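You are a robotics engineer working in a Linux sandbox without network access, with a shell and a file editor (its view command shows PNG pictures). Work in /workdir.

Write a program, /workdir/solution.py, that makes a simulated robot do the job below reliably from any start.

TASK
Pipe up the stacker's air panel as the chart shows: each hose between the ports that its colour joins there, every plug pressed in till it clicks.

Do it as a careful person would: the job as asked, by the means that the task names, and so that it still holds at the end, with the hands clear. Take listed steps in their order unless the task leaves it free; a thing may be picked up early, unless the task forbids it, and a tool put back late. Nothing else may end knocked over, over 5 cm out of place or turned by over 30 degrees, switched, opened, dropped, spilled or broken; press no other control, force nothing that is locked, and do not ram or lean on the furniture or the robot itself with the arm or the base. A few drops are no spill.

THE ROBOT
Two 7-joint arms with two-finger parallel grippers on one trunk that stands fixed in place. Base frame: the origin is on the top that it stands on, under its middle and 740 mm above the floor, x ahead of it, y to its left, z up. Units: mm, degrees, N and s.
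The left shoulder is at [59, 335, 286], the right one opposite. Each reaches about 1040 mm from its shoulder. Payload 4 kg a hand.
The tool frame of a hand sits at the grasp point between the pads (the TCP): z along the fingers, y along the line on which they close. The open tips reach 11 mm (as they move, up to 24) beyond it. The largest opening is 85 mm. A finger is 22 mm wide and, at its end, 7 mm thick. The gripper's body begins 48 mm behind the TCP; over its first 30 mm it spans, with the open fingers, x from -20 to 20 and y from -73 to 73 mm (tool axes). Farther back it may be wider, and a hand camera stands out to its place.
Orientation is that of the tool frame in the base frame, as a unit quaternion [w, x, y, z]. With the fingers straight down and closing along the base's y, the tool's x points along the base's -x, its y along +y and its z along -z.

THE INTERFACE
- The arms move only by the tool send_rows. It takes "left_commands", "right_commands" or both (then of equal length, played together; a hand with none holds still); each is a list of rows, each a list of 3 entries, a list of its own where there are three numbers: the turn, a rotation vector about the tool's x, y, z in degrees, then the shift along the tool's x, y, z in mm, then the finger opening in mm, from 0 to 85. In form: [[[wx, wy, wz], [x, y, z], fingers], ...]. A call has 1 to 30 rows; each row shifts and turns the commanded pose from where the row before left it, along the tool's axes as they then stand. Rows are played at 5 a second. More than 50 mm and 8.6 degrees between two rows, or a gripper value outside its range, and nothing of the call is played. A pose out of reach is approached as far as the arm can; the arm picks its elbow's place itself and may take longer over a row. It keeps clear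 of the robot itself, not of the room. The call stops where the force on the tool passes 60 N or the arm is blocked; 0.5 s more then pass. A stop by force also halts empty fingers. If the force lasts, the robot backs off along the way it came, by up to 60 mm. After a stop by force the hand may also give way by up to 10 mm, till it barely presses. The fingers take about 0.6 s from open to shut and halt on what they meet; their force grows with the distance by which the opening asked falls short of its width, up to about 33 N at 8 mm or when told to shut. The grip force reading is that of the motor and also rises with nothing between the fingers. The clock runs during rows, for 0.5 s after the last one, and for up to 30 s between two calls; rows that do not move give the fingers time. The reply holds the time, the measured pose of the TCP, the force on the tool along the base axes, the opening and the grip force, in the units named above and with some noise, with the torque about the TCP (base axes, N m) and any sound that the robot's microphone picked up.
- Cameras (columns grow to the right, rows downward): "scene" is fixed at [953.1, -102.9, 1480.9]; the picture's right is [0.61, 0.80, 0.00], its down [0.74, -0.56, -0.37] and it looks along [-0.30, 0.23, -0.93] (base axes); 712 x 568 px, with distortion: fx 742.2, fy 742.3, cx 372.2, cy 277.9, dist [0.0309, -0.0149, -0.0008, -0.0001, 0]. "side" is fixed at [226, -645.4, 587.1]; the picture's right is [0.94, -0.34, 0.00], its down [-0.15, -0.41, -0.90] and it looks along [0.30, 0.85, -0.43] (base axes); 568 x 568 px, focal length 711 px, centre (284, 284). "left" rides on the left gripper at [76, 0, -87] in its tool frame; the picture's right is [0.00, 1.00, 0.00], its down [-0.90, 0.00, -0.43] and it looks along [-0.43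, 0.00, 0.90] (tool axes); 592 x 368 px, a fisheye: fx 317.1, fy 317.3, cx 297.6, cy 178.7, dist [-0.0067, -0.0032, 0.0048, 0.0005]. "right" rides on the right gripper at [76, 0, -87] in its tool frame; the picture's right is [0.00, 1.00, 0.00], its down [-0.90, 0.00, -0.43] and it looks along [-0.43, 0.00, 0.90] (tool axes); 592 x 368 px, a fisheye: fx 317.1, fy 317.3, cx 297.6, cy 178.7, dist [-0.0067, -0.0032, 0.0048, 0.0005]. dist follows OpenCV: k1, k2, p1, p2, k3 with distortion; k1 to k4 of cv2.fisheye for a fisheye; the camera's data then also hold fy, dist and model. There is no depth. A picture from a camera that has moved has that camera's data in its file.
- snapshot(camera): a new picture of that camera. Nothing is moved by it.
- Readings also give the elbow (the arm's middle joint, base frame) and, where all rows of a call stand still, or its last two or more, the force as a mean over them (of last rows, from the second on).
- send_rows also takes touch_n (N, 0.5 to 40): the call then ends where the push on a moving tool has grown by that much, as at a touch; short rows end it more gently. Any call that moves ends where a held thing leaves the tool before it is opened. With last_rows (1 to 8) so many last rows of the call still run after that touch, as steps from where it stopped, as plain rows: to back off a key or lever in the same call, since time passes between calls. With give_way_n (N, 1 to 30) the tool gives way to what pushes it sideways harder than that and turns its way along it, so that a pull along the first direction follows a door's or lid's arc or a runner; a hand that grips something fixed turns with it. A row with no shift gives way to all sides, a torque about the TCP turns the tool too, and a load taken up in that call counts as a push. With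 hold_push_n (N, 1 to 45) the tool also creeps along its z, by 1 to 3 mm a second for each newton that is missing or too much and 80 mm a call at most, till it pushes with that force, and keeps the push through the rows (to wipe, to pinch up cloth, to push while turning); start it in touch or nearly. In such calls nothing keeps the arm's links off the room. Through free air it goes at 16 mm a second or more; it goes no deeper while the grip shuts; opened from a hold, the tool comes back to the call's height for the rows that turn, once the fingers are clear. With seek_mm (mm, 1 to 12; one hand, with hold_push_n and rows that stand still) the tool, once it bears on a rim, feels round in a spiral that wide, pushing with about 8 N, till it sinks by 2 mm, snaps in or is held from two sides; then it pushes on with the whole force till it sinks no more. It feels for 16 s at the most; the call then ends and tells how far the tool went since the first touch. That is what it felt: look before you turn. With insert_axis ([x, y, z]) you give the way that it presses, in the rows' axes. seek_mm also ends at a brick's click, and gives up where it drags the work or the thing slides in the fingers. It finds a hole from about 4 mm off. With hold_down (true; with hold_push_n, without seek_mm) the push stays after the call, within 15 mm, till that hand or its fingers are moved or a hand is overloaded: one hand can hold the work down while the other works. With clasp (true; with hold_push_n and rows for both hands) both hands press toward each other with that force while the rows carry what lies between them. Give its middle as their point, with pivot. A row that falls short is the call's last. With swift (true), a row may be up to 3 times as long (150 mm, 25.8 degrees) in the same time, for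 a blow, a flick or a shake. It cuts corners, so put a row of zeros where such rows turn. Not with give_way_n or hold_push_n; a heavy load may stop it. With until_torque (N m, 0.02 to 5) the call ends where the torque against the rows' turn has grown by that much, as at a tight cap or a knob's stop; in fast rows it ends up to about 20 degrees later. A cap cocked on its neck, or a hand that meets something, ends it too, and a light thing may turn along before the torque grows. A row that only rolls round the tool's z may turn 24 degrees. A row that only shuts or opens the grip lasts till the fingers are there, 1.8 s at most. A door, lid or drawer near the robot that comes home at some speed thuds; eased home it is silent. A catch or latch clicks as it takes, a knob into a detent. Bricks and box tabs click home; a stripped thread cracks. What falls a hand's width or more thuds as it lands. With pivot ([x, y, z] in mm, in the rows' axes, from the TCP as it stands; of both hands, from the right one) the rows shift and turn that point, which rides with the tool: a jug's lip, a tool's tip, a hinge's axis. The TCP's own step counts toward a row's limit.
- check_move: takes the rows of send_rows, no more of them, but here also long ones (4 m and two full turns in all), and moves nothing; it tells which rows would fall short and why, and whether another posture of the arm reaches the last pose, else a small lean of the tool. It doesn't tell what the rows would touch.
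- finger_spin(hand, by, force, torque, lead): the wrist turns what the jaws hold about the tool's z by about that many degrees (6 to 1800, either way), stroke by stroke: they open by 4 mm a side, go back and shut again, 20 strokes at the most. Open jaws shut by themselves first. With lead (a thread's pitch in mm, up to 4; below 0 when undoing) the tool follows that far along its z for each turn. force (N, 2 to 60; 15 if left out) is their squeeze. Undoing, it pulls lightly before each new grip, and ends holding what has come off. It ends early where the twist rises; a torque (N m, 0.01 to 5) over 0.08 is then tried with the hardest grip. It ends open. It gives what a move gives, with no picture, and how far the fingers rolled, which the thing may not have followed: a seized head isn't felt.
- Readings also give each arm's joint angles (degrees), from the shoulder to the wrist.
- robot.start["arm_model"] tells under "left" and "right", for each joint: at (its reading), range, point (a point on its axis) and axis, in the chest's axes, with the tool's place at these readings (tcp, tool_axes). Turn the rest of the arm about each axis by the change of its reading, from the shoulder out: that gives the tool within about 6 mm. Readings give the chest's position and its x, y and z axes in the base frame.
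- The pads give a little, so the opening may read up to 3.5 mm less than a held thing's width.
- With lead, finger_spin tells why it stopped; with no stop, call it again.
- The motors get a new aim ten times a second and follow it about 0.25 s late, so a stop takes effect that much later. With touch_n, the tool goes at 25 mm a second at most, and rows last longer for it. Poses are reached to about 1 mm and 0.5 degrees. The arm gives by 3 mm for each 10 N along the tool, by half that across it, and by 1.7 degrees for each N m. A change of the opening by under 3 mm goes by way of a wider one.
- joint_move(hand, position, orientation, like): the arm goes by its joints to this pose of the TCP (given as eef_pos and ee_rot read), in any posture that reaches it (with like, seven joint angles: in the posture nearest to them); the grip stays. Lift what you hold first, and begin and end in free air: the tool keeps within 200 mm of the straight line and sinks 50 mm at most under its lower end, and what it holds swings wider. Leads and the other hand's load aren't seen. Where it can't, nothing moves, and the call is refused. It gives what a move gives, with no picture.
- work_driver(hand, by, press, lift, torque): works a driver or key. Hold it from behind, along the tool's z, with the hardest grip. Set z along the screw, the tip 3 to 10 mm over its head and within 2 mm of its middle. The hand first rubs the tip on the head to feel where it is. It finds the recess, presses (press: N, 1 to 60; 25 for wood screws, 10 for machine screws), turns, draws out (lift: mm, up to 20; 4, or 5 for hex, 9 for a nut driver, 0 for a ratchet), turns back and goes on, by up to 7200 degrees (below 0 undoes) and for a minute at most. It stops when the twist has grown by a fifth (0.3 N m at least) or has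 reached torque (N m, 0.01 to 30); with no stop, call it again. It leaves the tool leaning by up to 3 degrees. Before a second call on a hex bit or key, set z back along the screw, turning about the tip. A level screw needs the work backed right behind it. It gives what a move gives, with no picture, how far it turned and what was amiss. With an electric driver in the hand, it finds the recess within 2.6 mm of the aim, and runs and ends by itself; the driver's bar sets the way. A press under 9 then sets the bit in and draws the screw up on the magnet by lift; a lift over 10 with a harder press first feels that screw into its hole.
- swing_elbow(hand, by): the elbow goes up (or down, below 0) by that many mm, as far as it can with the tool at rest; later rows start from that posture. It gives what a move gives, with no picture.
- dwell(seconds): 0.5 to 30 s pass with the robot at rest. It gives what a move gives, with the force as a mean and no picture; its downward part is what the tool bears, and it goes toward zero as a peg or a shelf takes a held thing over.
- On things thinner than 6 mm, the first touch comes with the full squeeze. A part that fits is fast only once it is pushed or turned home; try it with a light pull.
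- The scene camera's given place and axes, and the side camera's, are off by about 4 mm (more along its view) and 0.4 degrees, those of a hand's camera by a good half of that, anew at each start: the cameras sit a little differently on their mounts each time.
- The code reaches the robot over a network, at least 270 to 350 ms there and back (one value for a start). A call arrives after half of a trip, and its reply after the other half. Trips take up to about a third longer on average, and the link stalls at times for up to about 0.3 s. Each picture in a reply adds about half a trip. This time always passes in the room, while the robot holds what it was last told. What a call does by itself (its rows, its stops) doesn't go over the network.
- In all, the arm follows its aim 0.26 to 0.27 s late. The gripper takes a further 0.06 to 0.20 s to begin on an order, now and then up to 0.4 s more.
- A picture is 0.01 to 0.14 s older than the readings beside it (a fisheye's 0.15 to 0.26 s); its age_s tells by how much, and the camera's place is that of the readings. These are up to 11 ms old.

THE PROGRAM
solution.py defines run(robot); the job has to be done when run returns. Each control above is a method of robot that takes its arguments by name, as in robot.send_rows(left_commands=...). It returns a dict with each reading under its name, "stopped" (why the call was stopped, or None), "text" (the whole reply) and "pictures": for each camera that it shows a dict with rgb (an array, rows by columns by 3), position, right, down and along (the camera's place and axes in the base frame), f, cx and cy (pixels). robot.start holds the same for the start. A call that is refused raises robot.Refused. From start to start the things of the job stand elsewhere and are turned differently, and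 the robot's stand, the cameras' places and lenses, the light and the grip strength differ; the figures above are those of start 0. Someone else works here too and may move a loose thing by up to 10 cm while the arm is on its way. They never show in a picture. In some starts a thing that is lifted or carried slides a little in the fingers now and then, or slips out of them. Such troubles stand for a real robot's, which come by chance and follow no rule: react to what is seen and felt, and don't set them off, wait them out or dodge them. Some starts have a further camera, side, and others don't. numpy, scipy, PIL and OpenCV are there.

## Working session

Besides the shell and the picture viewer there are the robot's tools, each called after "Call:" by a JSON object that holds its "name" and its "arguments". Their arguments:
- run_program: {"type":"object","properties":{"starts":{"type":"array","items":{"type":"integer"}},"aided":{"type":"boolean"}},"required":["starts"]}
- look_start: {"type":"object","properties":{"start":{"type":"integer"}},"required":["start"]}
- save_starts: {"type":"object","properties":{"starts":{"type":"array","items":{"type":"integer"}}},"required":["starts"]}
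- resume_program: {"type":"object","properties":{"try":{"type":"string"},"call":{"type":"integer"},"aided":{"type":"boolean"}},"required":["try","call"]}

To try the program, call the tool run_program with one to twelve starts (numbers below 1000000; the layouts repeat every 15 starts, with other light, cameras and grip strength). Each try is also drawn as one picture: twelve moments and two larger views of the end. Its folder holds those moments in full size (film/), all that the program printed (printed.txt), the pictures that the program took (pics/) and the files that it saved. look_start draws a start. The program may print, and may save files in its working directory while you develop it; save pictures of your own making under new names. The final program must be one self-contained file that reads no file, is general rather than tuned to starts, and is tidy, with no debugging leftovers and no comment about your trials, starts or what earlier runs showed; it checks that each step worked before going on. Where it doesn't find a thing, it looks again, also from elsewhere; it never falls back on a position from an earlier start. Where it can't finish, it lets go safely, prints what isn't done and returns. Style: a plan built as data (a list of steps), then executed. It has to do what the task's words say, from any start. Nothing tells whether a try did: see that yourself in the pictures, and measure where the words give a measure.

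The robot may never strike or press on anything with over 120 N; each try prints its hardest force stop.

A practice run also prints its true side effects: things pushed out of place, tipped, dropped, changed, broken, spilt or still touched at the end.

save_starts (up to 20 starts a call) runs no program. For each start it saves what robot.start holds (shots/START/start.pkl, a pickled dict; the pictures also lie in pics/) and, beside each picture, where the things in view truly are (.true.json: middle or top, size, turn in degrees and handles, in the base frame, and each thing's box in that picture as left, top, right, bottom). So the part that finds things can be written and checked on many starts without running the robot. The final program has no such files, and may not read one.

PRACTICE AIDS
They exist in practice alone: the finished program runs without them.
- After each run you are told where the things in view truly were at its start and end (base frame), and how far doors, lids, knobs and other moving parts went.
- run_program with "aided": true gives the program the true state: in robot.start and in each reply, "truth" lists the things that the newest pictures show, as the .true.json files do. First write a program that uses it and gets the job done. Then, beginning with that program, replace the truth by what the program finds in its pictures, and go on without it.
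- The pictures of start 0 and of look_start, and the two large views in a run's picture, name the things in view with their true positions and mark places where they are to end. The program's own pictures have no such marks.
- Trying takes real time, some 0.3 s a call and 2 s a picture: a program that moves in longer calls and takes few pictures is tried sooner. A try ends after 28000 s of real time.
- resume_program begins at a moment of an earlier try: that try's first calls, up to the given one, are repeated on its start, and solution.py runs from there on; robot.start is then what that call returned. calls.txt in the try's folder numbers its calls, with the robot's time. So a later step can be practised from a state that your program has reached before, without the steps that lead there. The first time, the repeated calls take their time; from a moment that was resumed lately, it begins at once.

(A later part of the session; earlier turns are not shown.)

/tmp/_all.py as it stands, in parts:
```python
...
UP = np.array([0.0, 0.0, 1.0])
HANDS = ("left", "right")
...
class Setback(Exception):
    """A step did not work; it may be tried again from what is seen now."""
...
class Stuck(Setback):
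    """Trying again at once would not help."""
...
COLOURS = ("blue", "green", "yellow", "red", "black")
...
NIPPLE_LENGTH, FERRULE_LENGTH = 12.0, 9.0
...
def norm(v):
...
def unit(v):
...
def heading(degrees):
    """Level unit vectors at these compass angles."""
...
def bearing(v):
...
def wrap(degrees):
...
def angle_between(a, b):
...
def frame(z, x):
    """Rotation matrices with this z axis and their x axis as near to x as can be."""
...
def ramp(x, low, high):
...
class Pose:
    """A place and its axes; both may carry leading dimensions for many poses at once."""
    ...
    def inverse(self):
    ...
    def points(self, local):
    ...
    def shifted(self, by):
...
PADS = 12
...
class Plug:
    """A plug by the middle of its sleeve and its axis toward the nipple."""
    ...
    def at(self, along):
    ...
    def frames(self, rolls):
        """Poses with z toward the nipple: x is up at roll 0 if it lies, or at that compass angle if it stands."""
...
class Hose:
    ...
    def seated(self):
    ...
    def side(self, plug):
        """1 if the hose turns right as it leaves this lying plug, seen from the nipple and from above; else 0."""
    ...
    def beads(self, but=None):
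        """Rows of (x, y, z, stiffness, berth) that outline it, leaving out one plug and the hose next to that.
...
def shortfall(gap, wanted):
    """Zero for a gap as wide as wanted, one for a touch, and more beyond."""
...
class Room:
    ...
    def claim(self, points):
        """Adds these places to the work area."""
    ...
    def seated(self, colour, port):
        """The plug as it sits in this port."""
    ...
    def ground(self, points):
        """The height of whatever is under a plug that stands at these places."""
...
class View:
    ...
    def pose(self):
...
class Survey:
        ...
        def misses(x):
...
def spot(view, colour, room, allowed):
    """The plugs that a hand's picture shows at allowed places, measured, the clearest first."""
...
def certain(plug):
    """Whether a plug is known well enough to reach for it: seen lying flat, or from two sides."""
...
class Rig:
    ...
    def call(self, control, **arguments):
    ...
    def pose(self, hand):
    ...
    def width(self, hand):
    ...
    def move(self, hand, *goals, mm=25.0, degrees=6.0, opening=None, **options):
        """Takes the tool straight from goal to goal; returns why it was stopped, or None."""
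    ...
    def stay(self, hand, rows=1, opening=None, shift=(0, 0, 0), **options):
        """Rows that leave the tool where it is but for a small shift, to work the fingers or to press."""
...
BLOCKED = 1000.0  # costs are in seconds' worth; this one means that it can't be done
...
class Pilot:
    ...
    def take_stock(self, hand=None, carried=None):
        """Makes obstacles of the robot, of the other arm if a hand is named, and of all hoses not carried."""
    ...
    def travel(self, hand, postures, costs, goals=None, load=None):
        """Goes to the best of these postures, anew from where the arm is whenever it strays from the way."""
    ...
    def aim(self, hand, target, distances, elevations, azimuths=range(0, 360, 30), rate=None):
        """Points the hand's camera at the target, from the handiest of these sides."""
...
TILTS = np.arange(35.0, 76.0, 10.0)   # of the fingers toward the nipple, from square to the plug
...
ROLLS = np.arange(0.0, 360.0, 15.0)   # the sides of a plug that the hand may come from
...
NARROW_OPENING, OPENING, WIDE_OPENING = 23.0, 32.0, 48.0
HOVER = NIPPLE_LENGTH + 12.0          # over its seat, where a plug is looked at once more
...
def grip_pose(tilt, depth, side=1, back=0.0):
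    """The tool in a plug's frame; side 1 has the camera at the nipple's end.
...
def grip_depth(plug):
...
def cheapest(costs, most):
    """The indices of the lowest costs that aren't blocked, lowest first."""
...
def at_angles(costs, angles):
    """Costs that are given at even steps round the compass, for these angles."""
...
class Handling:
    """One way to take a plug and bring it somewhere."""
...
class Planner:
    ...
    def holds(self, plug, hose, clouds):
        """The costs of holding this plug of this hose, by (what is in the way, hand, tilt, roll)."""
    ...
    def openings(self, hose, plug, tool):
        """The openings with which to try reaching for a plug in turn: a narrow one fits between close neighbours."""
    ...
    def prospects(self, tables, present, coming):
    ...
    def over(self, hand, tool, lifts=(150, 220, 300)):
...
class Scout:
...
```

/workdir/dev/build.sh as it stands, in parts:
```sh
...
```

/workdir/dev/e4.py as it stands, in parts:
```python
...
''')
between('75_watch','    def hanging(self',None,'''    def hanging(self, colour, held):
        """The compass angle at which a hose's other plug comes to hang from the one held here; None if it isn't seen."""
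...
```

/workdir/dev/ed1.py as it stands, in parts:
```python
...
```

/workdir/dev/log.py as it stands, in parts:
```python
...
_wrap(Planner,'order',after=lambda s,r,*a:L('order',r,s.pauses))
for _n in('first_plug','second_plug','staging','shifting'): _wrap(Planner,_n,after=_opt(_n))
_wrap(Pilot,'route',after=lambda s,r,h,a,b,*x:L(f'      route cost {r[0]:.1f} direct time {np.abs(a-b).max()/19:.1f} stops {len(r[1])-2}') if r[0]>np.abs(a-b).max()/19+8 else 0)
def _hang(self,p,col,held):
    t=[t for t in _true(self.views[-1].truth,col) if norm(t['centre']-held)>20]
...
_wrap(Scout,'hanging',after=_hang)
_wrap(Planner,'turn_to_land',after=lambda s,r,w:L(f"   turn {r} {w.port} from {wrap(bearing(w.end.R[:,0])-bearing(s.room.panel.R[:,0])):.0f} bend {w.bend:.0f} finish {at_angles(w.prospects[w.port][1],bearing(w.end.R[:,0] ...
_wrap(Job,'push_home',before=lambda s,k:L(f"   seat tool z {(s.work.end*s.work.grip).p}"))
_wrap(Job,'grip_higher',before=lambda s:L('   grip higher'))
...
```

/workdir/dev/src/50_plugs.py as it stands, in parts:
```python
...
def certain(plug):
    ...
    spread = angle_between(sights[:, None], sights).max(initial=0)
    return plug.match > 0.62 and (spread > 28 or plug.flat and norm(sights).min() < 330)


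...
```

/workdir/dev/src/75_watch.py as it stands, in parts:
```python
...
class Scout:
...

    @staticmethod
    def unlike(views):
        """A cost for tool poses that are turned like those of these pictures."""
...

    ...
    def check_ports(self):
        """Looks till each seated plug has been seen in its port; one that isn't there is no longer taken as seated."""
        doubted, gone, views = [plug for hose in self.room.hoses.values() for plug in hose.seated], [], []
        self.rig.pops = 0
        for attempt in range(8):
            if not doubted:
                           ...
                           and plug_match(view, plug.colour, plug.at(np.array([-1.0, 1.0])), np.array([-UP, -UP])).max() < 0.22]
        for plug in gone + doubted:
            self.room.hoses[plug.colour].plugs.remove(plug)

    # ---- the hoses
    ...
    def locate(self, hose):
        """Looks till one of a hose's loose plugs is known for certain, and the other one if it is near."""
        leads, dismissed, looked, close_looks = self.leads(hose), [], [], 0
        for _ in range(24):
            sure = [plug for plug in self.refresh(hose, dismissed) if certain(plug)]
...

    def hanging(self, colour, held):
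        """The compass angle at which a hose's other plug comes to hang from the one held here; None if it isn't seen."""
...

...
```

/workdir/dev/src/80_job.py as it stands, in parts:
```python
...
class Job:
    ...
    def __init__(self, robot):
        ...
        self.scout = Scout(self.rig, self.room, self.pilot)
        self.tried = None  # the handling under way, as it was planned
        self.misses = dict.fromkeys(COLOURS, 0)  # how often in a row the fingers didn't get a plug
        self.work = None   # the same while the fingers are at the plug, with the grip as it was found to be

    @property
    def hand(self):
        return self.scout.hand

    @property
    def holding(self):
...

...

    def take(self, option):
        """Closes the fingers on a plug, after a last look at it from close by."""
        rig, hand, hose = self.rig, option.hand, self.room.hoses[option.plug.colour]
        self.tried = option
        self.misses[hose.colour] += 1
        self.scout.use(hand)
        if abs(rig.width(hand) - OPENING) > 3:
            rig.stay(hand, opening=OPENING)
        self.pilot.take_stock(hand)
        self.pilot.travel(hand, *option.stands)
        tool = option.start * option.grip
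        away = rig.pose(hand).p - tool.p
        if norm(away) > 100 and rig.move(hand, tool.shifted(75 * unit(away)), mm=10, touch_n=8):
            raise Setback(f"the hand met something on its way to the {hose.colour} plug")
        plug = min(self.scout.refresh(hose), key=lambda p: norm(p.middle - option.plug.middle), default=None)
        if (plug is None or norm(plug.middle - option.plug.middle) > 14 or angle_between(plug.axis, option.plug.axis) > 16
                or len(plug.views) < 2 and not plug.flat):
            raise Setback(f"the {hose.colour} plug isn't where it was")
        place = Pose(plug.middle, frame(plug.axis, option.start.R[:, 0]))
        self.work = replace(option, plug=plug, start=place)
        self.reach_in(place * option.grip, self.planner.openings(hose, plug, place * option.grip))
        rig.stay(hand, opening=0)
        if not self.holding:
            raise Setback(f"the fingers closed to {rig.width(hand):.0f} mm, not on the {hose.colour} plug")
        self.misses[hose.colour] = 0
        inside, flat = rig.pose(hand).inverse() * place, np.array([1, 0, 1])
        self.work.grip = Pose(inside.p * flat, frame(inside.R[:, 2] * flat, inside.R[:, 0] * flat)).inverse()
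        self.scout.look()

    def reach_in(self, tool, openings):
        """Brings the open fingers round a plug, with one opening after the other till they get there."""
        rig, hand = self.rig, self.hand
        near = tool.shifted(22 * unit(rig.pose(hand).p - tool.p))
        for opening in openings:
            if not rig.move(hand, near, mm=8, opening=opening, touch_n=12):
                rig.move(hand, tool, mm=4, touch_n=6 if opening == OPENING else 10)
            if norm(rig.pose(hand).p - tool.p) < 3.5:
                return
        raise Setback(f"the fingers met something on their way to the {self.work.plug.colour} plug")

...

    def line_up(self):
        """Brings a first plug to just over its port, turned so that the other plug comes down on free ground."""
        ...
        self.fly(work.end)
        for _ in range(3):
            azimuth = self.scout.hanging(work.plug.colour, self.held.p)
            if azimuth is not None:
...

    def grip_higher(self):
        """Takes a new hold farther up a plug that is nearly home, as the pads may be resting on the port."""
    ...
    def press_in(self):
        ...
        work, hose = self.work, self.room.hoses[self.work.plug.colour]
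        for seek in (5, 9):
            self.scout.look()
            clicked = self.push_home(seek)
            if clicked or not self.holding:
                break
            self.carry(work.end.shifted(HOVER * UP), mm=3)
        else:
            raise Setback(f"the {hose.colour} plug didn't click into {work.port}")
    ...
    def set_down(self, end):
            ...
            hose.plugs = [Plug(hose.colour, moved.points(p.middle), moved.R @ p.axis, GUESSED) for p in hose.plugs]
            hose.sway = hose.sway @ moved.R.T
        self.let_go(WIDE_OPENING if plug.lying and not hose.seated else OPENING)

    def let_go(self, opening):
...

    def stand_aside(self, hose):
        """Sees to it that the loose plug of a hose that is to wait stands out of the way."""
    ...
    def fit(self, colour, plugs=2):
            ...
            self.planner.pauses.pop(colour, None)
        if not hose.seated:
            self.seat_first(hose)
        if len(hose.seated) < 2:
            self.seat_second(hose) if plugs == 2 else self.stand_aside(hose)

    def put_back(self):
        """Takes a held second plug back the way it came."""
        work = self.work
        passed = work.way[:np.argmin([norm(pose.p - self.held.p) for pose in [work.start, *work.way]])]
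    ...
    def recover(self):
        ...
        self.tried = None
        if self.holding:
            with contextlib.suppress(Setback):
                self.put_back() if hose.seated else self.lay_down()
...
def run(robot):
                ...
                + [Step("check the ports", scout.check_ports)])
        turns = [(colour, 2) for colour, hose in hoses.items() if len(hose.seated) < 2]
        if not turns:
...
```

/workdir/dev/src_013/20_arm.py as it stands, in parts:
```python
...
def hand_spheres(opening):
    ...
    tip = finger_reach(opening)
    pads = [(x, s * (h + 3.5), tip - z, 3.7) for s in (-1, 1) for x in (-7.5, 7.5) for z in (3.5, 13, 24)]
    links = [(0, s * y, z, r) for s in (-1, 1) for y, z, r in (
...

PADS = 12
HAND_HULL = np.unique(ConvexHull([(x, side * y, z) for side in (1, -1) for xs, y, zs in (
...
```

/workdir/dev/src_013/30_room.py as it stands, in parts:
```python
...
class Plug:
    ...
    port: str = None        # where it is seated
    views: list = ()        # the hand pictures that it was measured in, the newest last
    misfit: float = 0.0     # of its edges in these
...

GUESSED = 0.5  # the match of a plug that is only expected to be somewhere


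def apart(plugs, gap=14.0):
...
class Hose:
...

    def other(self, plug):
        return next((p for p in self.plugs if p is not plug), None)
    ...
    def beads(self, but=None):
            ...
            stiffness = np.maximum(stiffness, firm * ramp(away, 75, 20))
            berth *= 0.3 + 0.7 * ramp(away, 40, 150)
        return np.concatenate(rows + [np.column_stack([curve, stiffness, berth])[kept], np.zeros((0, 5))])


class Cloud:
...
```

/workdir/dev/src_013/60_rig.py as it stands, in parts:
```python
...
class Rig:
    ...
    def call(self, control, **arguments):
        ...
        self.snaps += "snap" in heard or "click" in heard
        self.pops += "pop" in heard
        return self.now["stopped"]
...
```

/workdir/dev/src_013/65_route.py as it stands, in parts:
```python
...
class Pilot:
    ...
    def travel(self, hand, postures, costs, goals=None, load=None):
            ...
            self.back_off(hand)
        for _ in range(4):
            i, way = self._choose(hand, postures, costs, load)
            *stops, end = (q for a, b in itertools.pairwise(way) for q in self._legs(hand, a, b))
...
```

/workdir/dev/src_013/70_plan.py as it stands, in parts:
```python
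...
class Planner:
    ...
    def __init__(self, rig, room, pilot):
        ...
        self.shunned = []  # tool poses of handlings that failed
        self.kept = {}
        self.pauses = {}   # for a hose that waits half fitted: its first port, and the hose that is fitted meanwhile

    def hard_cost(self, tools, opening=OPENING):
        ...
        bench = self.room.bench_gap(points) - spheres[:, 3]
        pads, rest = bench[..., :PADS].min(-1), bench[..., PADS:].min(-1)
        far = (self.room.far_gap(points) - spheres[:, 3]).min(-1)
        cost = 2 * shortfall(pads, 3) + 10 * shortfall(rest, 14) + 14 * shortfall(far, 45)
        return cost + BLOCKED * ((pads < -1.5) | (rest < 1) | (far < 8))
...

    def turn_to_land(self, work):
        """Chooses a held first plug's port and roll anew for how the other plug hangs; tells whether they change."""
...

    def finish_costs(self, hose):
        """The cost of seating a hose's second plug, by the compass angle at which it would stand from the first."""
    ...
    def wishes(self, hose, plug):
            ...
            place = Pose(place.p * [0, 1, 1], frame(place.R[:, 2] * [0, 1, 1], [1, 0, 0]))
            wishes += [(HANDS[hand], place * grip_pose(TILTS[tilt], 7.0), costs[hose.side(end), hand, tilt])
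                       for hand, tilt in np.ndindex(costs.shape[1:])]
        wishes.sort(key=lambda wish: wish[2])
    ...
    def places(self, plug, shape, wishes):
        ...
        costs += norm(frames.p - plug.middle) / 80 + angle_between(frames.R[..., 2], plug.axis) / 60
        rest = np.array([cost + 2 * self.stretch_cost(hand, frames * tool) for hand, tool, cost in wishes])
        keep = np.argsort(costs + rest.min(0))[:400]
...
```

```bash
cd /workdir/dev; cat > e5.py <<'E'
from ed1 import *
sub('20_arm',"for x in (-7.5, 7.5) for z in (3.5, 13, 24)]","for x in (-7.5, 0, 7.5) for z in (3.5, 13, 24)]")
sub('20_arm',"PADS = 12","PADS = 18")
sub('70_plan',"""        pads, rest = bench[..., :PADS].min(-1), bench[..., PADS:].min(-1)
""","""        pads, rest = bench[..., :PADS].min(-1), bench[..., PADS:].min(-1)
        blocks = np.where(points[..., :PADS, 2] > 16, bench[..., :PADS], np.inf).min(-1)
""")
sub('70_plan',"cost = 2 * shortfall(pads, 3) + 10","cost = 2 * shortfall(pads, 3) + 9 * shortfall(blocks, 4) + 10")
sub('70_plan',"""costs[hose.side(end), hand, tilt])
""","""costs[hose.side(end), hand, tilt] + 6 * (end is not plug))
""")
sub('70_plan',"""        self.kept = {}
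""","""        self.staged = {colour: [] for colour in COLOURS}  # where each hose has been laid out
        self.kept = {}
""")
sub('70_plan',"""        rest = np.array([cost + 2 * self.stretch_cost""","""        costs += sum(7 * shortfall(norm(frames.p - place), 300) for place in self.staged[plug.colour])
        rest = np.array([cost + 2 * self.stretch_cost""")
between('70_plan','    def turn_to_land','    @staticmethod\n    def upright','''    def turn_to_land(self, work, other, reluctance):
        """Chooses a held first plug's port and roll anew for how the other plug hangs or stands; tells whether they change."""
        rolls, ports = np.arange(0.0, 360.0, 5.0), list(work.prospects)
        change = np.abs(wrap(rolls - bearing(work.end.R[:, 0])))
        perched = other is not None and other.middle[2] < 90 and (other.middle[2] > 39 or angle_between(other.axis, -UP) > 28)
        costs = np.array([at_angles(first, rolls) + at_angles(finish, rolls + work.bend) + change / 40 + reluctance * (change > 1)
                          + (4 + reluctance if port != work.port else 14 * perched * shortfall(change, 45))
                          for port, (first, finish) in work.prospects.items()])
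        for i, j in cheapest(costs, 30):
            if ports[i] == work.port and change[j] < 1:
                break
            seat = self.room.seated(work.plug.colour, ports[i]).frames(rolls[j])
            if self.over(work.hand, seat * work.grip)[1].min(initial=BLOCKED) < BLOCKED:
                work.port, work.end = ports[i], seat
                return True
        return False

''')
sub('70_plan','''    def finish_costs(self, hose):''','''    def pressing(self, hose, plug):
        """How to take a seated plug to press it once more, or None."""
        self.pilot.take_stock(carried=hose.colour)
        costs, seats = self.holds(plug, hose, [self.pilot.cloud]).sum(0), plug.frames(ROLLS)
        return self.best((Handling(HANDS[hand], plug, seats[roll], grip_pose(TILTS[tilt], grip_depth(plug), back=3), [seats[roll]],
                                   costs[hand, tilt, roll], seats[roll], plug.port) for hand, tilt, roll in cheapest(costs, 30)), 6)

    def finish_costs(self, hose):''')
sub('30_room',"""    views: list = ()  ""","""    tugged: bool = False    # whether a pull may have unlatched it there
    views: list = ()  """)
sub('30_room',"""    def other(self, plug):""","""    @property
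    def fitted(self):
        return sum(not plug.tugged for plug in self.seated) == 2

    def other(self, plug):""")
sub('30_room',"""            berth *= 0.3 + 0.7 * ramp(away, 40, 150)
""","""            berth *= 0.3 + 0.7 * ramp(away, 40, 150)
            if self.seated and not but and plug.views and plug.match < CLEAR_MATCH:
                rows.append(Hose(self.colour, self.seated).beads())
""")
sub('30_room',"""GUESSED = 0.5  # the match of a plug that is only expected to be somewhere
""","""GUESSED = 0.5       # the match of a plug that is only expected to be somewhere
CLEAR_MATCH = 0.62  # and that of one that isn't in doubt
""")
sub('50_plugs',"return plug.match > 0.62 and","return plug.match > CLEAR_MATCH and")
sub('60_rig','''self.pops += "pop" in heard''','''self.pops += heard.count("pop")''')
sub('75_watch',"""        self.rig.pops = 0
""","""        pops, self.rig.pops = self.rig.pops, 0
""")
sub('75_watch',"""        for plug in gone + doubted:
            self.room.hoses[plug.colour].plugs.remove(plug)
""","""        lost = gone + doubted
        for hose in self.room.hoses.values():
            for plug in hose.seated:
                plug.tugged |= pops > len(lost) or any(other in lost for other in hose.seated)
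            hose.plugs = [plug for plug in hose.plugs if plug not in lost]
""")
sub('75_watch','''"""Looks till each seated plug has been seen in its port; one that isn't there is no longer taken as seated."""''',
'''"""Looks till each seated plug has been seen in its port, and notes those that are out or may be unlatched."""''')
sub('75_watch',"""        leads, dismissed, looked, close_looks = self.leads(hose), [], [], 0
""","""        leads, dismissed, looked, close_looks, looked_round = self.leads(hose), [], [], 0, False
""")
sub('75_watch',"""                if not hose.seated:
                    self.room.claim(hose.beads()[:, :3])
                return
""","""                if len(hose.plugs) == 1 and not looked_round:
                    looked_round = True
                    with contextlib.suppress(Unreachable):
                        self.look_anew(sure[0].at(-70), [370, 430], [60, 80], ())
                    continue
                if not hose.seated:
                    self.room.claim(hose.beads()[:, :3])
                return
""")
between('75_watch','    def hanging(self',None,'''    def partner(self, colour, held, low, high):
        """The other plug of a hose that is held here, if the hand sees it beside that between these heights; else None."""
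        def allowed(points):
            return (np.abs(norm((points - held)[..., :2]) - 90) < 60) & (points[..., 2] > low) & (points[..., 2] < high)

        return next((plug for plug in spot(self.look(), colour, self.room, allowed) if plug.match > 0.45), None)

    def hanging(self, colour, held):
        """That plug once it has stopped swinging in the air, or None."""
        plug = None
        for look, wait in enumerate((3, 1, 1, 2, 2)):
            self.rig.call("dwell", seconds=wait)
            before, plug = plug, self.partner(colour, held, held[2] - 200, held[2] - 60)
            if look and (plug is before or plug and before and abs(wrap(bearing(plug.middle - held) - bearing(before.middle - held))) < 12):
                break
        return plug

''')
between('80_job','    def take(self','    def reach_in','''    def take(self, option):
        """Closes the fingers on a plug, after a last look at it from close by."""
        rig, hand, hose = self.rig, option.hand, self.room.hoses[option.plug.colour]
        self.tried = option
        self.misses[hose.colour] += 1
        self.scout.use(hand)
        if abs(rig.width(hand) - OPENING) > 3:
            rig.stay(hand, opening=OPENING)
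        self.pilot.take_stock(hand)
        self.pilot.travel(hand, *option.stands)
        tool = option.start * option.grip
        away = rig.pose(hand).p - tool.p
        if norm(away) > 100 and rig.move(hand, tool.shifted(75 * unit(away)), mm=10, touch_n=8):
            raise Setback(f"the hand met something on its way to the {hose.colour} plug")
        plug = option.plug if option.plug.port else self.last_look(hose, option.plug)
        place = Pose(plug.middle, frame(plug.axis, option.start.R[:, 0]))
        self.work = replace(option, plug=plug, start=place)
        self.reach_in(place * option.grip, self.planner.openings(hose, plug, place * option.grip))
        rig.stay(hand, opening=0)
        if not self.holding:
            raise Setback(f"the fingers closed to {rig.width(hand):.0f} mm, not on the {hose.colour} plug")
        self.misses[hose.colour] = 0
        inside, flat = rig.pose(hand).inverse() * place, np.array([1, 0, 1])
        self.work.grip = Pose(inside.p * flat, frame(inside.R[:, 2] * flat, inside.R[:, 0] * flat)).inverse()

    def last_look(self, hose, expected):
        """The plug as it is seen now; one that hangs from an arch may be hidden, as long as it isn't seen elsewhere."""
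        seen = self.scout.refresh(hose)
        plug = min(seen, key=lambda plug: norm(plug.middle - expected.middle), default=None)
        if (plug and norm(plug.middle - expected.middle) < 14 and angle_between(plug.axis, expected.axis) < 16
                and (len(plug.views) > 1 or plug.flat)):
            return plug
        if hose.seated and not any(plug.match > CLEAR_MATCH for plug in seen):
            hose.plugs = hose.seated + [expected]
            return expected
        raise Setback(f"the {hose.colour} plug isn't where it was")

''')
sub('80_job',"- tool.p) < 3.5:","- tool.p) < 4.3:")
between('80_job','    def line_up(self','    def grip_higher','''    def turned_for(self, other, reluctance):
        """Notes on which side a held first plug's partner is; tells whether that calls for another way to seat it."""
        if other is not None:
            self.work.bend = wrap(bearing(other.middle - self.held.p) - bearing(self.held.R[:, 0]))
        return self.planner.turn_to_land(self.work, other, reluctance)

    def line_up(self):
        """Brings a first plug to just over its port, turned so that the other plug comes down on free ground."""
        work, colour = self.work, self.work.plug.colour
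        self.fly(work.end)
        for _ in range(3):
            hanging = self.scout.hanging(colour, self.held.p)
            if not self.turned_for(hanging, 0.4):
                break
            self.fly(work.end)
        for attempt in range(3):
            above = self.held
            self.carry(work.end.shifted(HOVER * UP), mm=12)
            landed = self.scout.partner(colour, self.held.p, 0, 90)
            if not hanging and not landed and self.tangles[colour] < 2:
                self.tangles[colour] += 1
                self.carry(above, mm=12)
                raise Setback(f"the other end of the {colour} hose doesn't hang free")
            if not landed or not self.turned_for(landed, 6 if attempt < 2 else BLOCKED):
                break
            self.carry(above, mm=12)
            self.fly(work.end)

    def push_home(self, aim, seek):
        """From just over its port, presses the held plug in at this frame, harder and harder; tells whether it clicked."""
        rig, hand, work, snaps = self.rig, self.hand, self.work, self.rig.snaps

        def height():
            return self.held.p[2] - aim.p[2]

        def hopeful():
            return rig.snaps == snaps and self.holding and norm((self.held.p - aim.p)[:2]) < 10.5

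        def press():
            for push in (16, 22, 28):
                if hopeful() and height() > -5:
                    on_rim = height() > (NIPPLE_LENGTH - 3.5 if push == 16 else 5)
                    rig.press(hand, push, seek if on_rim else None)
            rig.press(hand, 2)

        rig.move(hand, aim.shifted((NIPPLE_LENGTH + 4) * UP) * work.grip, mm=4, touch_n=8)
        rig.move(hand, aim.shifted(3 * UP) * work.grip, mm=2, touch_n=5)
        press()
        if hopeful() and height() < 5:
            self.grip_higher()
            press()
        return rig.snaps > snaps

''')
sub('80_job',"""        for seek in (5, 9):
            self.scout.look()
            clicked = self.push_home(seek)
            if clicked or not self.holding:
                break
            self.carry(work.end.shifted(HOVER * UP), mm=3)
""","""        for seek, nearer in ((5, 0), (6, 5), (9, 0)):
            clicked = self.push_home(work.end.shifted(nearer * work.end.R[:, 0]), seek)
            if clicked or not self.holding:
                break
            self.carry(self.held.shifted(NIPPLE_LENGTH * UP), work.end.shifted(HOVER * UP), mm=3)
""")
sub('80_job',"""            hose.sway = hose.sway @ moved.R.T
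""","""            hose.sway = hose.sway @ moved.R.T
            self.planner.staged[hose.colour].append(end.p)
""")
sub('80_job',"""        self.work = None   # the same""","""        self.work = None   # the same""")
between('80_job',"        self.tried = None  # the handling","\n    @property\n    def hand(self)","""        self.tried = None  # the handling under way, as it was planned
        self.work = None   # the same while the fingers are at the plug, with the grip as it was found to be
        self.misses = dict.fromkeys(COLOURS, 0)   # how often in a row the fingers didn't get a plug
        self.tangles = dict.fromkeys(COLOURS, 0)  # how often a hose was laid down again as it didn't hang free
""")
sub('80_job','''    def stand_aside(self''','''    def press_again(self, hose, plug):
        option = self.planner.pressing(hose, plug)
        if option is None:
            raise Stuck(f"the plug in {plug.port} may be unlatched, and can't be reached")
        self.take(option)
        for push in (16, 22, 2):
            self.rig.press(self.hand, push)
        plug.tugged = False
        self.let_go(OPENING)

    def stand_aside(self''')
sub('80_job',"""            self.seat_second(hose) if plugs == 2 else self.stand_aside(hose)
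""","""            self.seat_second(hose) if plugs == 2 else self.stand_aside(hose)
        for plug in hose.seated:
            if plug.tugged and plugs == 2:
                self.press_again(hose, plug)
""")
sub('80_job',"""        if self.holding:
            with contextlib""","""        if self.holding and not self.work.plug.port:
            with contextlib""")
sub('80_job',"""    for _ in range(3):
        execute(job""","""    for _ in range(4):
        execute(job""")
sub('80_job',"hoses.items() if len(hose.seated) < 2]","hoses.items() if not hose.fitted]")
s=open('log.py').read()
a=s.index('def _hang('); b=s.index("_wrap(Planner,'turn_to_land'")
s=s[:a]+'''def _hang(self,p,col,held,*a):
    t=[t for t in _true(self.views[-1].truth,col) if norm(t['centre']-held)>20]
    L('   partner',p and f"{_P(p)} az {bearing(p.middle-held):.0f}",t and f"true rel {t[0]['centre']-held} az {bearing(t[0]['centre']-held):.0f}")
_wrap(Scout,'partner',after=_hang)
'''+s[b:]
s=s.replace("after=lambda s,r,w:L(f\"   turn","after=lambda s,r,w,*a:L(f\"   turn").replace("before=lambda s,k:L(f\"   seat tool z {(s.work.end*s.work.grip).p}\"))","before=lambda s,a,k:(s.rig.robot.start.get('truth') and s.scout.look(),L(f\"   seat tool z {(a*s.work.grip).p}\")))")
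s=s.replace("'staging','shifting')","'staging','shifting','pressing')")
open('log.py','w').write(s)
E
python3 e5.py && ./build.sh; cat t24.py; grep -n "Plug(.*, .*, .*, .*, .*)" src/*.py | cut -c1-170
```

```text
2721 ../solution.py
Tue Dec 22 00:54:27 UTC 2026
from t10 import *
import fake
s=int(sys.argv[1]); f,rig,room,pilot,pl,ch=setup(s)
known = [room.panel.points([(x, y, 0) for x in PANEL_BLOCKS[0, :2] for y in PANEL_BLOCKS[0, 2:4]]),room.chart.points([[-CHART_HALF_WIDTH, 0, 0], [CHART_HALF_WIDTH, 0, 0]])]
room.claim(np.concatenate(known + [hose.curve() for hose in room.hoses.values()]))
job=Job(f); job.rig,job.room,job.pilot,job.planner=rig,room,pilot,pl; sc=job.scout=Scout(rig,room,pilot); sc.surveyed=set(HANDS); pilot.park('right')
def ref(h,*a):
    for p in h.loose: p.match=1; p.flat=True
    return h.loose
sc.refresh=sc.locate=ref; sc.look=sc.scene=lambda:None; sc.gaping=lambda *a:False
sc.hanging=lambda c,p:bearing(job.held.R[:,0])+job.work.bend+8
import lib; lib.fit_sway=lambda *a:0
fails=[int(x) for x in sys.argv[2]]; sr=f.send_rows
def send(**k):
    r=sr(**k); r['heard']=''
    if k.get('hold_push_n')==22 and not (fails and fails.pop(0)): r['heard']='snap'
    return r
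f.send_rows=send
for n in ('lay_down','put_back','set_down','press_in','line_up','grip_higher','stand_aside'):
    def w(n=n,g=getattr(job,n)):
        def h(*a): t=time.time(); r=g(*a); print('  ',n,job.hand,room.panel.local(rig.pose(job.hand).p).round(),'%.0fs'%(time.time()-t)); return r
        return h
    setattr(job,n,w())
sp=pl.second_plug; once=[1]
pl.second_plug=lambda h,fussy: None if once and once.pop() else sp(h,fussy)
pl.pauses={'black':('D','red')}
print(execute(job,[Step(c,job.fit,(c[:-1],int(c[-1])),6) for c in sys.argv[3:]]),f.t); job.clear_hands()
src/30_room.py:184:        return Plug(colour, self.port(port) + SLEEVE_HALF * UP, -UP, 1.0, port)
src/48_outline.py:77:    fit = Plug(plug.colour, middle, axis, views=list(views), flat=level is not None)
src/50_plugs.py:73:    plugs = distinct([Plug(colour, middles[i], axes[i], match[i]) for i in np.argsort(-match)[:600]], view)[:5 * most]
src/55_seek.py:59:    guesses = [Plug(colour, middles[i[k], j[k]], axes[j[k]]) for k in np.argsort(-score(middles[i, j], axes[j]))[:200]] if len(i) else []
src/80_job.py:176:            hose.plugs = hose.seated + [Plug(hose.colour, end.p, end.R[:, 2], GUESSED)]
```

```bash
cd /workdir/dev; cat > e6.py <<'E'
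from ed1 import *
sub('70_plan','''    def turn_to_land(self, work, other, reluctance):
        """Chooses a held first plug's port and roll anew for how the other plug hangs or stands; tells whether they change."""''',
'''    def turn_to_land(self, work, reluctance, unease):
        """Chooses a held first plug's port and roll anew for where the other plug is; tells whether they change.

        Reluctance is the cost of any change, unease that of staying about as it is.
        """''')
sub('70_plan','''        perched = other is not None and other.middle[2] < 90 and (other.middle[2] > 39 or angle_between(other.axis, -UP) > 28)
''','')
sub('70_plan',"14 * perched * shortfall","unease * shortfall")
sub('80_job',"def turned_for(self, other, reluctance):","def turned_for(self, other, reluctance, unease=0):")
sub('80_job',"turn_to_land(self.work, other, reluctance)","turn_to_land(self.work, reluctance, unease)")
sub('80_job',"""            if not landed or not self.turned_for(landed, 6 if attempt < 2 else BLOCKED):
""","""            perched = landed and (landed.middle[2] > 39 or angle_between(landed.axis, -UP) > 28)
            if not landed or not self.turned_for(landed, 6 if attempt < 2 else BLOCKED, 14 * perched):
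""")
s=open('t24.py').read()
s=s.replace("sc.hanging=lambda c,p:bearing(job.held.R[:,0])+job.work.bend+8","""seq=[None,None,1,60,1,1,1,1,1,1,1,1,1,1,1,1,1,1,1,1]
def hang(c,p,*a):
    k=seq.pop(0) if seq else 1
    return k and Plug(c,p*[1,1,0]+80*heading(bearing(job.held.R[:,0])+job.work.bend+3)+(28+k)*UP,-UP,1.)
sc.hanging=sc.partner=hang
job.last_look=lambda h,e:e""")
s=s.replace("job.clear_hands()","""
for p in room.hoses['red'].seated: p.tugged=True
print(execute(job,[Step('again',job.fit,('red',2),6)]),room.hoses['red'].fitted); job.clear_hands()""").replace("'stand_aside')","'stand_aside','press_again')").replace("f.t); \n","f.t)\n")
open('t24.py','w').write(s)
E
python3 e6.py; ./build.sh; export OMP_NUM_THREADS=1 OPENBLAS_NUM_THREADS=1; (timeout 550 python3 t24.py 0 0110 black1 red2 black2 > a.txt 2>&1 &) ; cat > t66.py <<'E'
# replays refresh on logged pictures with the new code, as a smoke test
from t60 import *
for run,ns,col in [('013_start40',[303,307,309,313,317],'green'),('013_start33',None,'black')]:
    V=load(run,lambda d:d['who'].startswith(('look<look_at<look_anew','look<press_in','look<refresh')) and d['state']['col']==col and d['state']['grip'] is None and len([p for p in d['state']['hoses'][col] if p[3]])==1)[:6]
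    j,v=job_at(run,V[0].n); sc=j.scout; hose=j.room.hoses[col]
    for v in V:
        sc.views.append(v); sc.look=lambda v=v:v; t=time.time(); r=sc.refresh(hose)
        T=[x['centre'] for x in v.truth if x['name']==col+' hose plug']
        print(run,v.n,[(p.middle.round(),round(float(p.match),2),len(p.views),bool(certain(p)),round(min(norm(p.middle-c) for c in T))) for p in hose.loose],len(r),len(hose.beads()),'%.1fs'%(time.time()-t))
E
python3 t66.py; sleep 100; cat a.txt
```

```text
2724 ../solution.py
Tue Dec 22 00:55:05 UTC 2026
013_start40 303 [] 0 50 0.9s
013_start40 307 [(array([639., 333.,  59.]), 0.53, 1, False, 10)] 1 158 5.4s
013_start40 309 [(array([643., 336.,  55.]), 0.65, 2, False, 3)] 1 108 5.9s
013_start40 313 [(array([643., 336.,  56.]), 0.67, 3, True, 4)] 1 108 1.4s
013_start40 317 [(array([643., 336.,  56.]), 0.67, 3, True, 4)] 0 108 0.8s
013_start40 320 [(array([643., 336.,  55.]), 0.63, 3, False, 4)] 1 108 5.9s
013_start33 221 [(array([218., 666.,  30.]), 0.68, 1, False, 10)] 1 108 2.6s
013_start33 224 [(array([226., 670.,  34.]), 0.59, 2, False, 3)] 1 158 5.5s
013_start33 226 [(array([226., 670.,  34.]), 0.72, 3, True, 3)] 1 108 5.4s
013_start33 228 [(array([226., 670.,  34.]), 0.73, 3, True, 21)] 0 108 6.2s
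013_start33 232 [(array([226., 670.,  34.]), 0.63, 3, True, 79)] 0 108 6.8s
013_start33 234 [(array([226., 670.,  34.]), 0.38, 3, False, 79)] 0 158 6.5s
   set_down left [178. 241.  97.] 0s
black1: the other end of the black hose doesn't hang free
   set_down left [250. 124.  75.] 0s
   lay_down left [250. 124.  75.] 9s
   line_up left [ 89.  15. 102.] 4s
   press_in left [ 85.  55. 138.] 0s
   stand_aside left [ 85.  55. 138.] 0s
   set_down left [-233. -110.   95.] 0s
   line_up left [ 77. 145. 109.] 12s
   grip_higher left [ 77. 145.  92.] 0s
   press_in left [ 17. 128. 133.] 1s
   set_down left [ 39.  83. 123.] 0s
   press_in left [ -1.  26. 138.] 1s
   press_in left [-32. 112. 148.] 0s
[] 335.452433542006
   press_again left [ -1. -27. 138.] 1s
   press_again left [109. 201. 148.] 4s
[] True
```

```bash
cd /workdir/dev; ./build.sh; rm -rf src_014; cp -r src src_014; cat ops.py | head -30
```

```text
2724 ../solution.py
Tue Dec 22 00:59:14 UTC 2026
import sys,re
for run in sys.argv[1:]:
    print('=====',run); n=0; out=[]
    for l in open(f'/workdir/runs/{run}/log.txt'):
        m=re.match(r'\s+#(\d+)',l)
        if m: n=int(m.group(1))
        l=l.strip()
        if l.startswith('survey'): print(re.sub(r'\s+',' ',l)[:50])
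        if l.startswith('order'): print(l)
        m=re.match(r'(first_plug|second_plug|staging|shifting) (\w+) (\w+) cost ([\d.]+) tilt (-?\d+) plug \[(.*?)\] x-from (-?\d+) (.*)',l)
        if m:
            p=[round(float(x)) for x in m[6].split()]
            rest=re.sub(r' top \d+| bend 0.0|\.0','',m[8]) if m[1][1]!='t' and m[1]!='shifting' else ''
            out.append(f"\n#{n} {m[1][:3]} {m[2]}{'R' if m[3]=='right' else ''} c{float(m[4]):.0f} t{m[5]} {p if m[1]!='first_plug' else ''} {'f'+m[7] if m[1]=='second_plug' else ''} {rest}")
        elif re.match(r'(first_plug|second_plug|staging|shifting) None',l): out.append(' '+l[:3]+'None')
        elif l.startswith('turn'):
            m=re.match(r'turn (\w+) (\w+) from (-?\d+) bend (-?\d+) finish ([\d.]+)',l); out.append(f" turn({m[2]} {m[3]},b{m[4]},fin{float(m[5]):.0f})")
        elif l.startswith('!!'): out.append(f' !!#{n} '+l.split(': ',1)[-1][:45])
        elif ' snap' in l: out.append(' S')
        elif ' pop' in l: out.append(f' POP#{n}')
    print(''.join(out))
```

Call:
{"name": "run_program", "arguments": {"starts": [45,46,47,48,49,50,52,53,55,56,57,59], "aided": true}}

```text
start 45: the simulator could not run this start; take another

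start 46: the simulator could not run this start; take another

start 47: the simulator could not run this start; take another

start 48: the simulator could not run this start; take another

start 49: the simulator could not run this start; take another

start 50: the simulator could not run this start; take another

start 52: the simulator could not run this start; take another

start 53: the simulator could not run this start; take another

start 55: the simulator could not run this start; take another

start 56: the simulator could not run this start; take another

start 57: the simulator could not run this start; take another

start 59: the simulator could not run this start; take another
```

```bash
cd /workdir; ls -la runs | tail -5; df -h /workdir /tmp | cat; du -sh runs dev shots; free -m; ps aux | head -20; ls -la solution.py
```

```text
drwxr-xr-x  4 agent agent 4096 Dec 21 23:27 013_start39
drwxr-xr-x  4 agent agent 4096 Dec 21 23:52 013_start40
drwxr-xr-x  4 agent agent 4096 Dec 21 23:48 013_start41
drwxr-xr-x  4 agent agent 4096 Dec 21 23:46 013_start42
drwxr-xr-x  4 agent agent 4096 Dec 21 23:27 013_start43
Filesystem      Size  Used Avail Use% Mounted on
/dev/vda        252G  4.6G   77G   6% /
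/dev/vda        252G  4.6G   77G   6% /
2.1G	runs
8.0M	dev
95M	shots
               total        used        free      shared  buff/cache   available
Mem:            3987         356        3505          13         353        3630
Swap:              0           0           0
USER       PID %CPU %MEM    VSZ   RSS TTY      STAT START   TIME COMMAND
root         1  0.4  0.3  70544 15244 ?        S<Ll Dec21   2:23 /process_api --firecracker-init --addr 0.0.0.0:2024 --max-ws-buffer-size 32768 --block-local-connections --log-vsock-port 5002 --control-vsock-port 5001 --listen-vsock-port 2024 --tcp-readiness-only --auth-required
root         2  0.0  0.0      0     0 ?        S    Dec21   0:00 [kthreadd]
root         3  0.0  0.0      0     0 ?        S    Dec21   0:00 [pool_workqueue_release]
root         4  0.0  0.0      0     0 ?        I<   Dec21   0:00 [kworker/R-rcu_gp]
root         5  0.0  0.0      0     0 ?        I<   Dec21   0:00 [kworker/R-sync_wq]
root         6  0.0  0.0      0     0 ?        I<   Dec21   0:00 [kworker/R-kvfree_rcu_reclaim]
root         7  0.0  0.0      0     0 ?        I<   Dec21   0:00 [kworker/R-slub_flushwq]
root         8  0.0  0.0      0     0 ?        I<   Dec21   0:00 [kworker/R-netns]
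root        10  0.0  0.0      0     0 ?        I<   Dec21   0:00 [kworker/0:0H-events_highpri]
root        12  0.0  0.0      0     0 ?        I    Dec21   0:01 [kworker/u8:0-events_unbound]
root        13  0.0  0.0      0     0 ?        I<   Dec21   0:00 [kworker/R-mm_percpu_wq]
root        14  0.0  0.0      0     0 ?        S    Dec21   0:00 [ksoftirqd/0]
root        15  0.0  0.0      0     0 ?        I    Dec21   0:03 [rcu_preempt]
root        16  0.0  0.0      0     0 ?        S    Dec21   0:00 [rcu_exp_par_gp_kthread_worker/0]
root        17  0.0  0.0      0     0 ?        S    Dec21   0:00 [rcu_exp_gp_kthread_worker]
root        18  0.0  0.0      0     0 ?        S    Dec21   0:00 [migration/0]
root        19  0.0  0.0      0     0 ?        I<   Dec21   0:00 [kworker/R-vmap_drain]
root        20  0.0  0.0      0     0 ?        I<   Dec21   0:00 [kworker/R-vmap_drain_helpers]
root        21  0.0  0.0      0     0 ?        S    Dec21   0:00 [cpuhp/0]
-rw-r--r-- 1 agent agent 146485 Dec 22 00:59 solution.py
```

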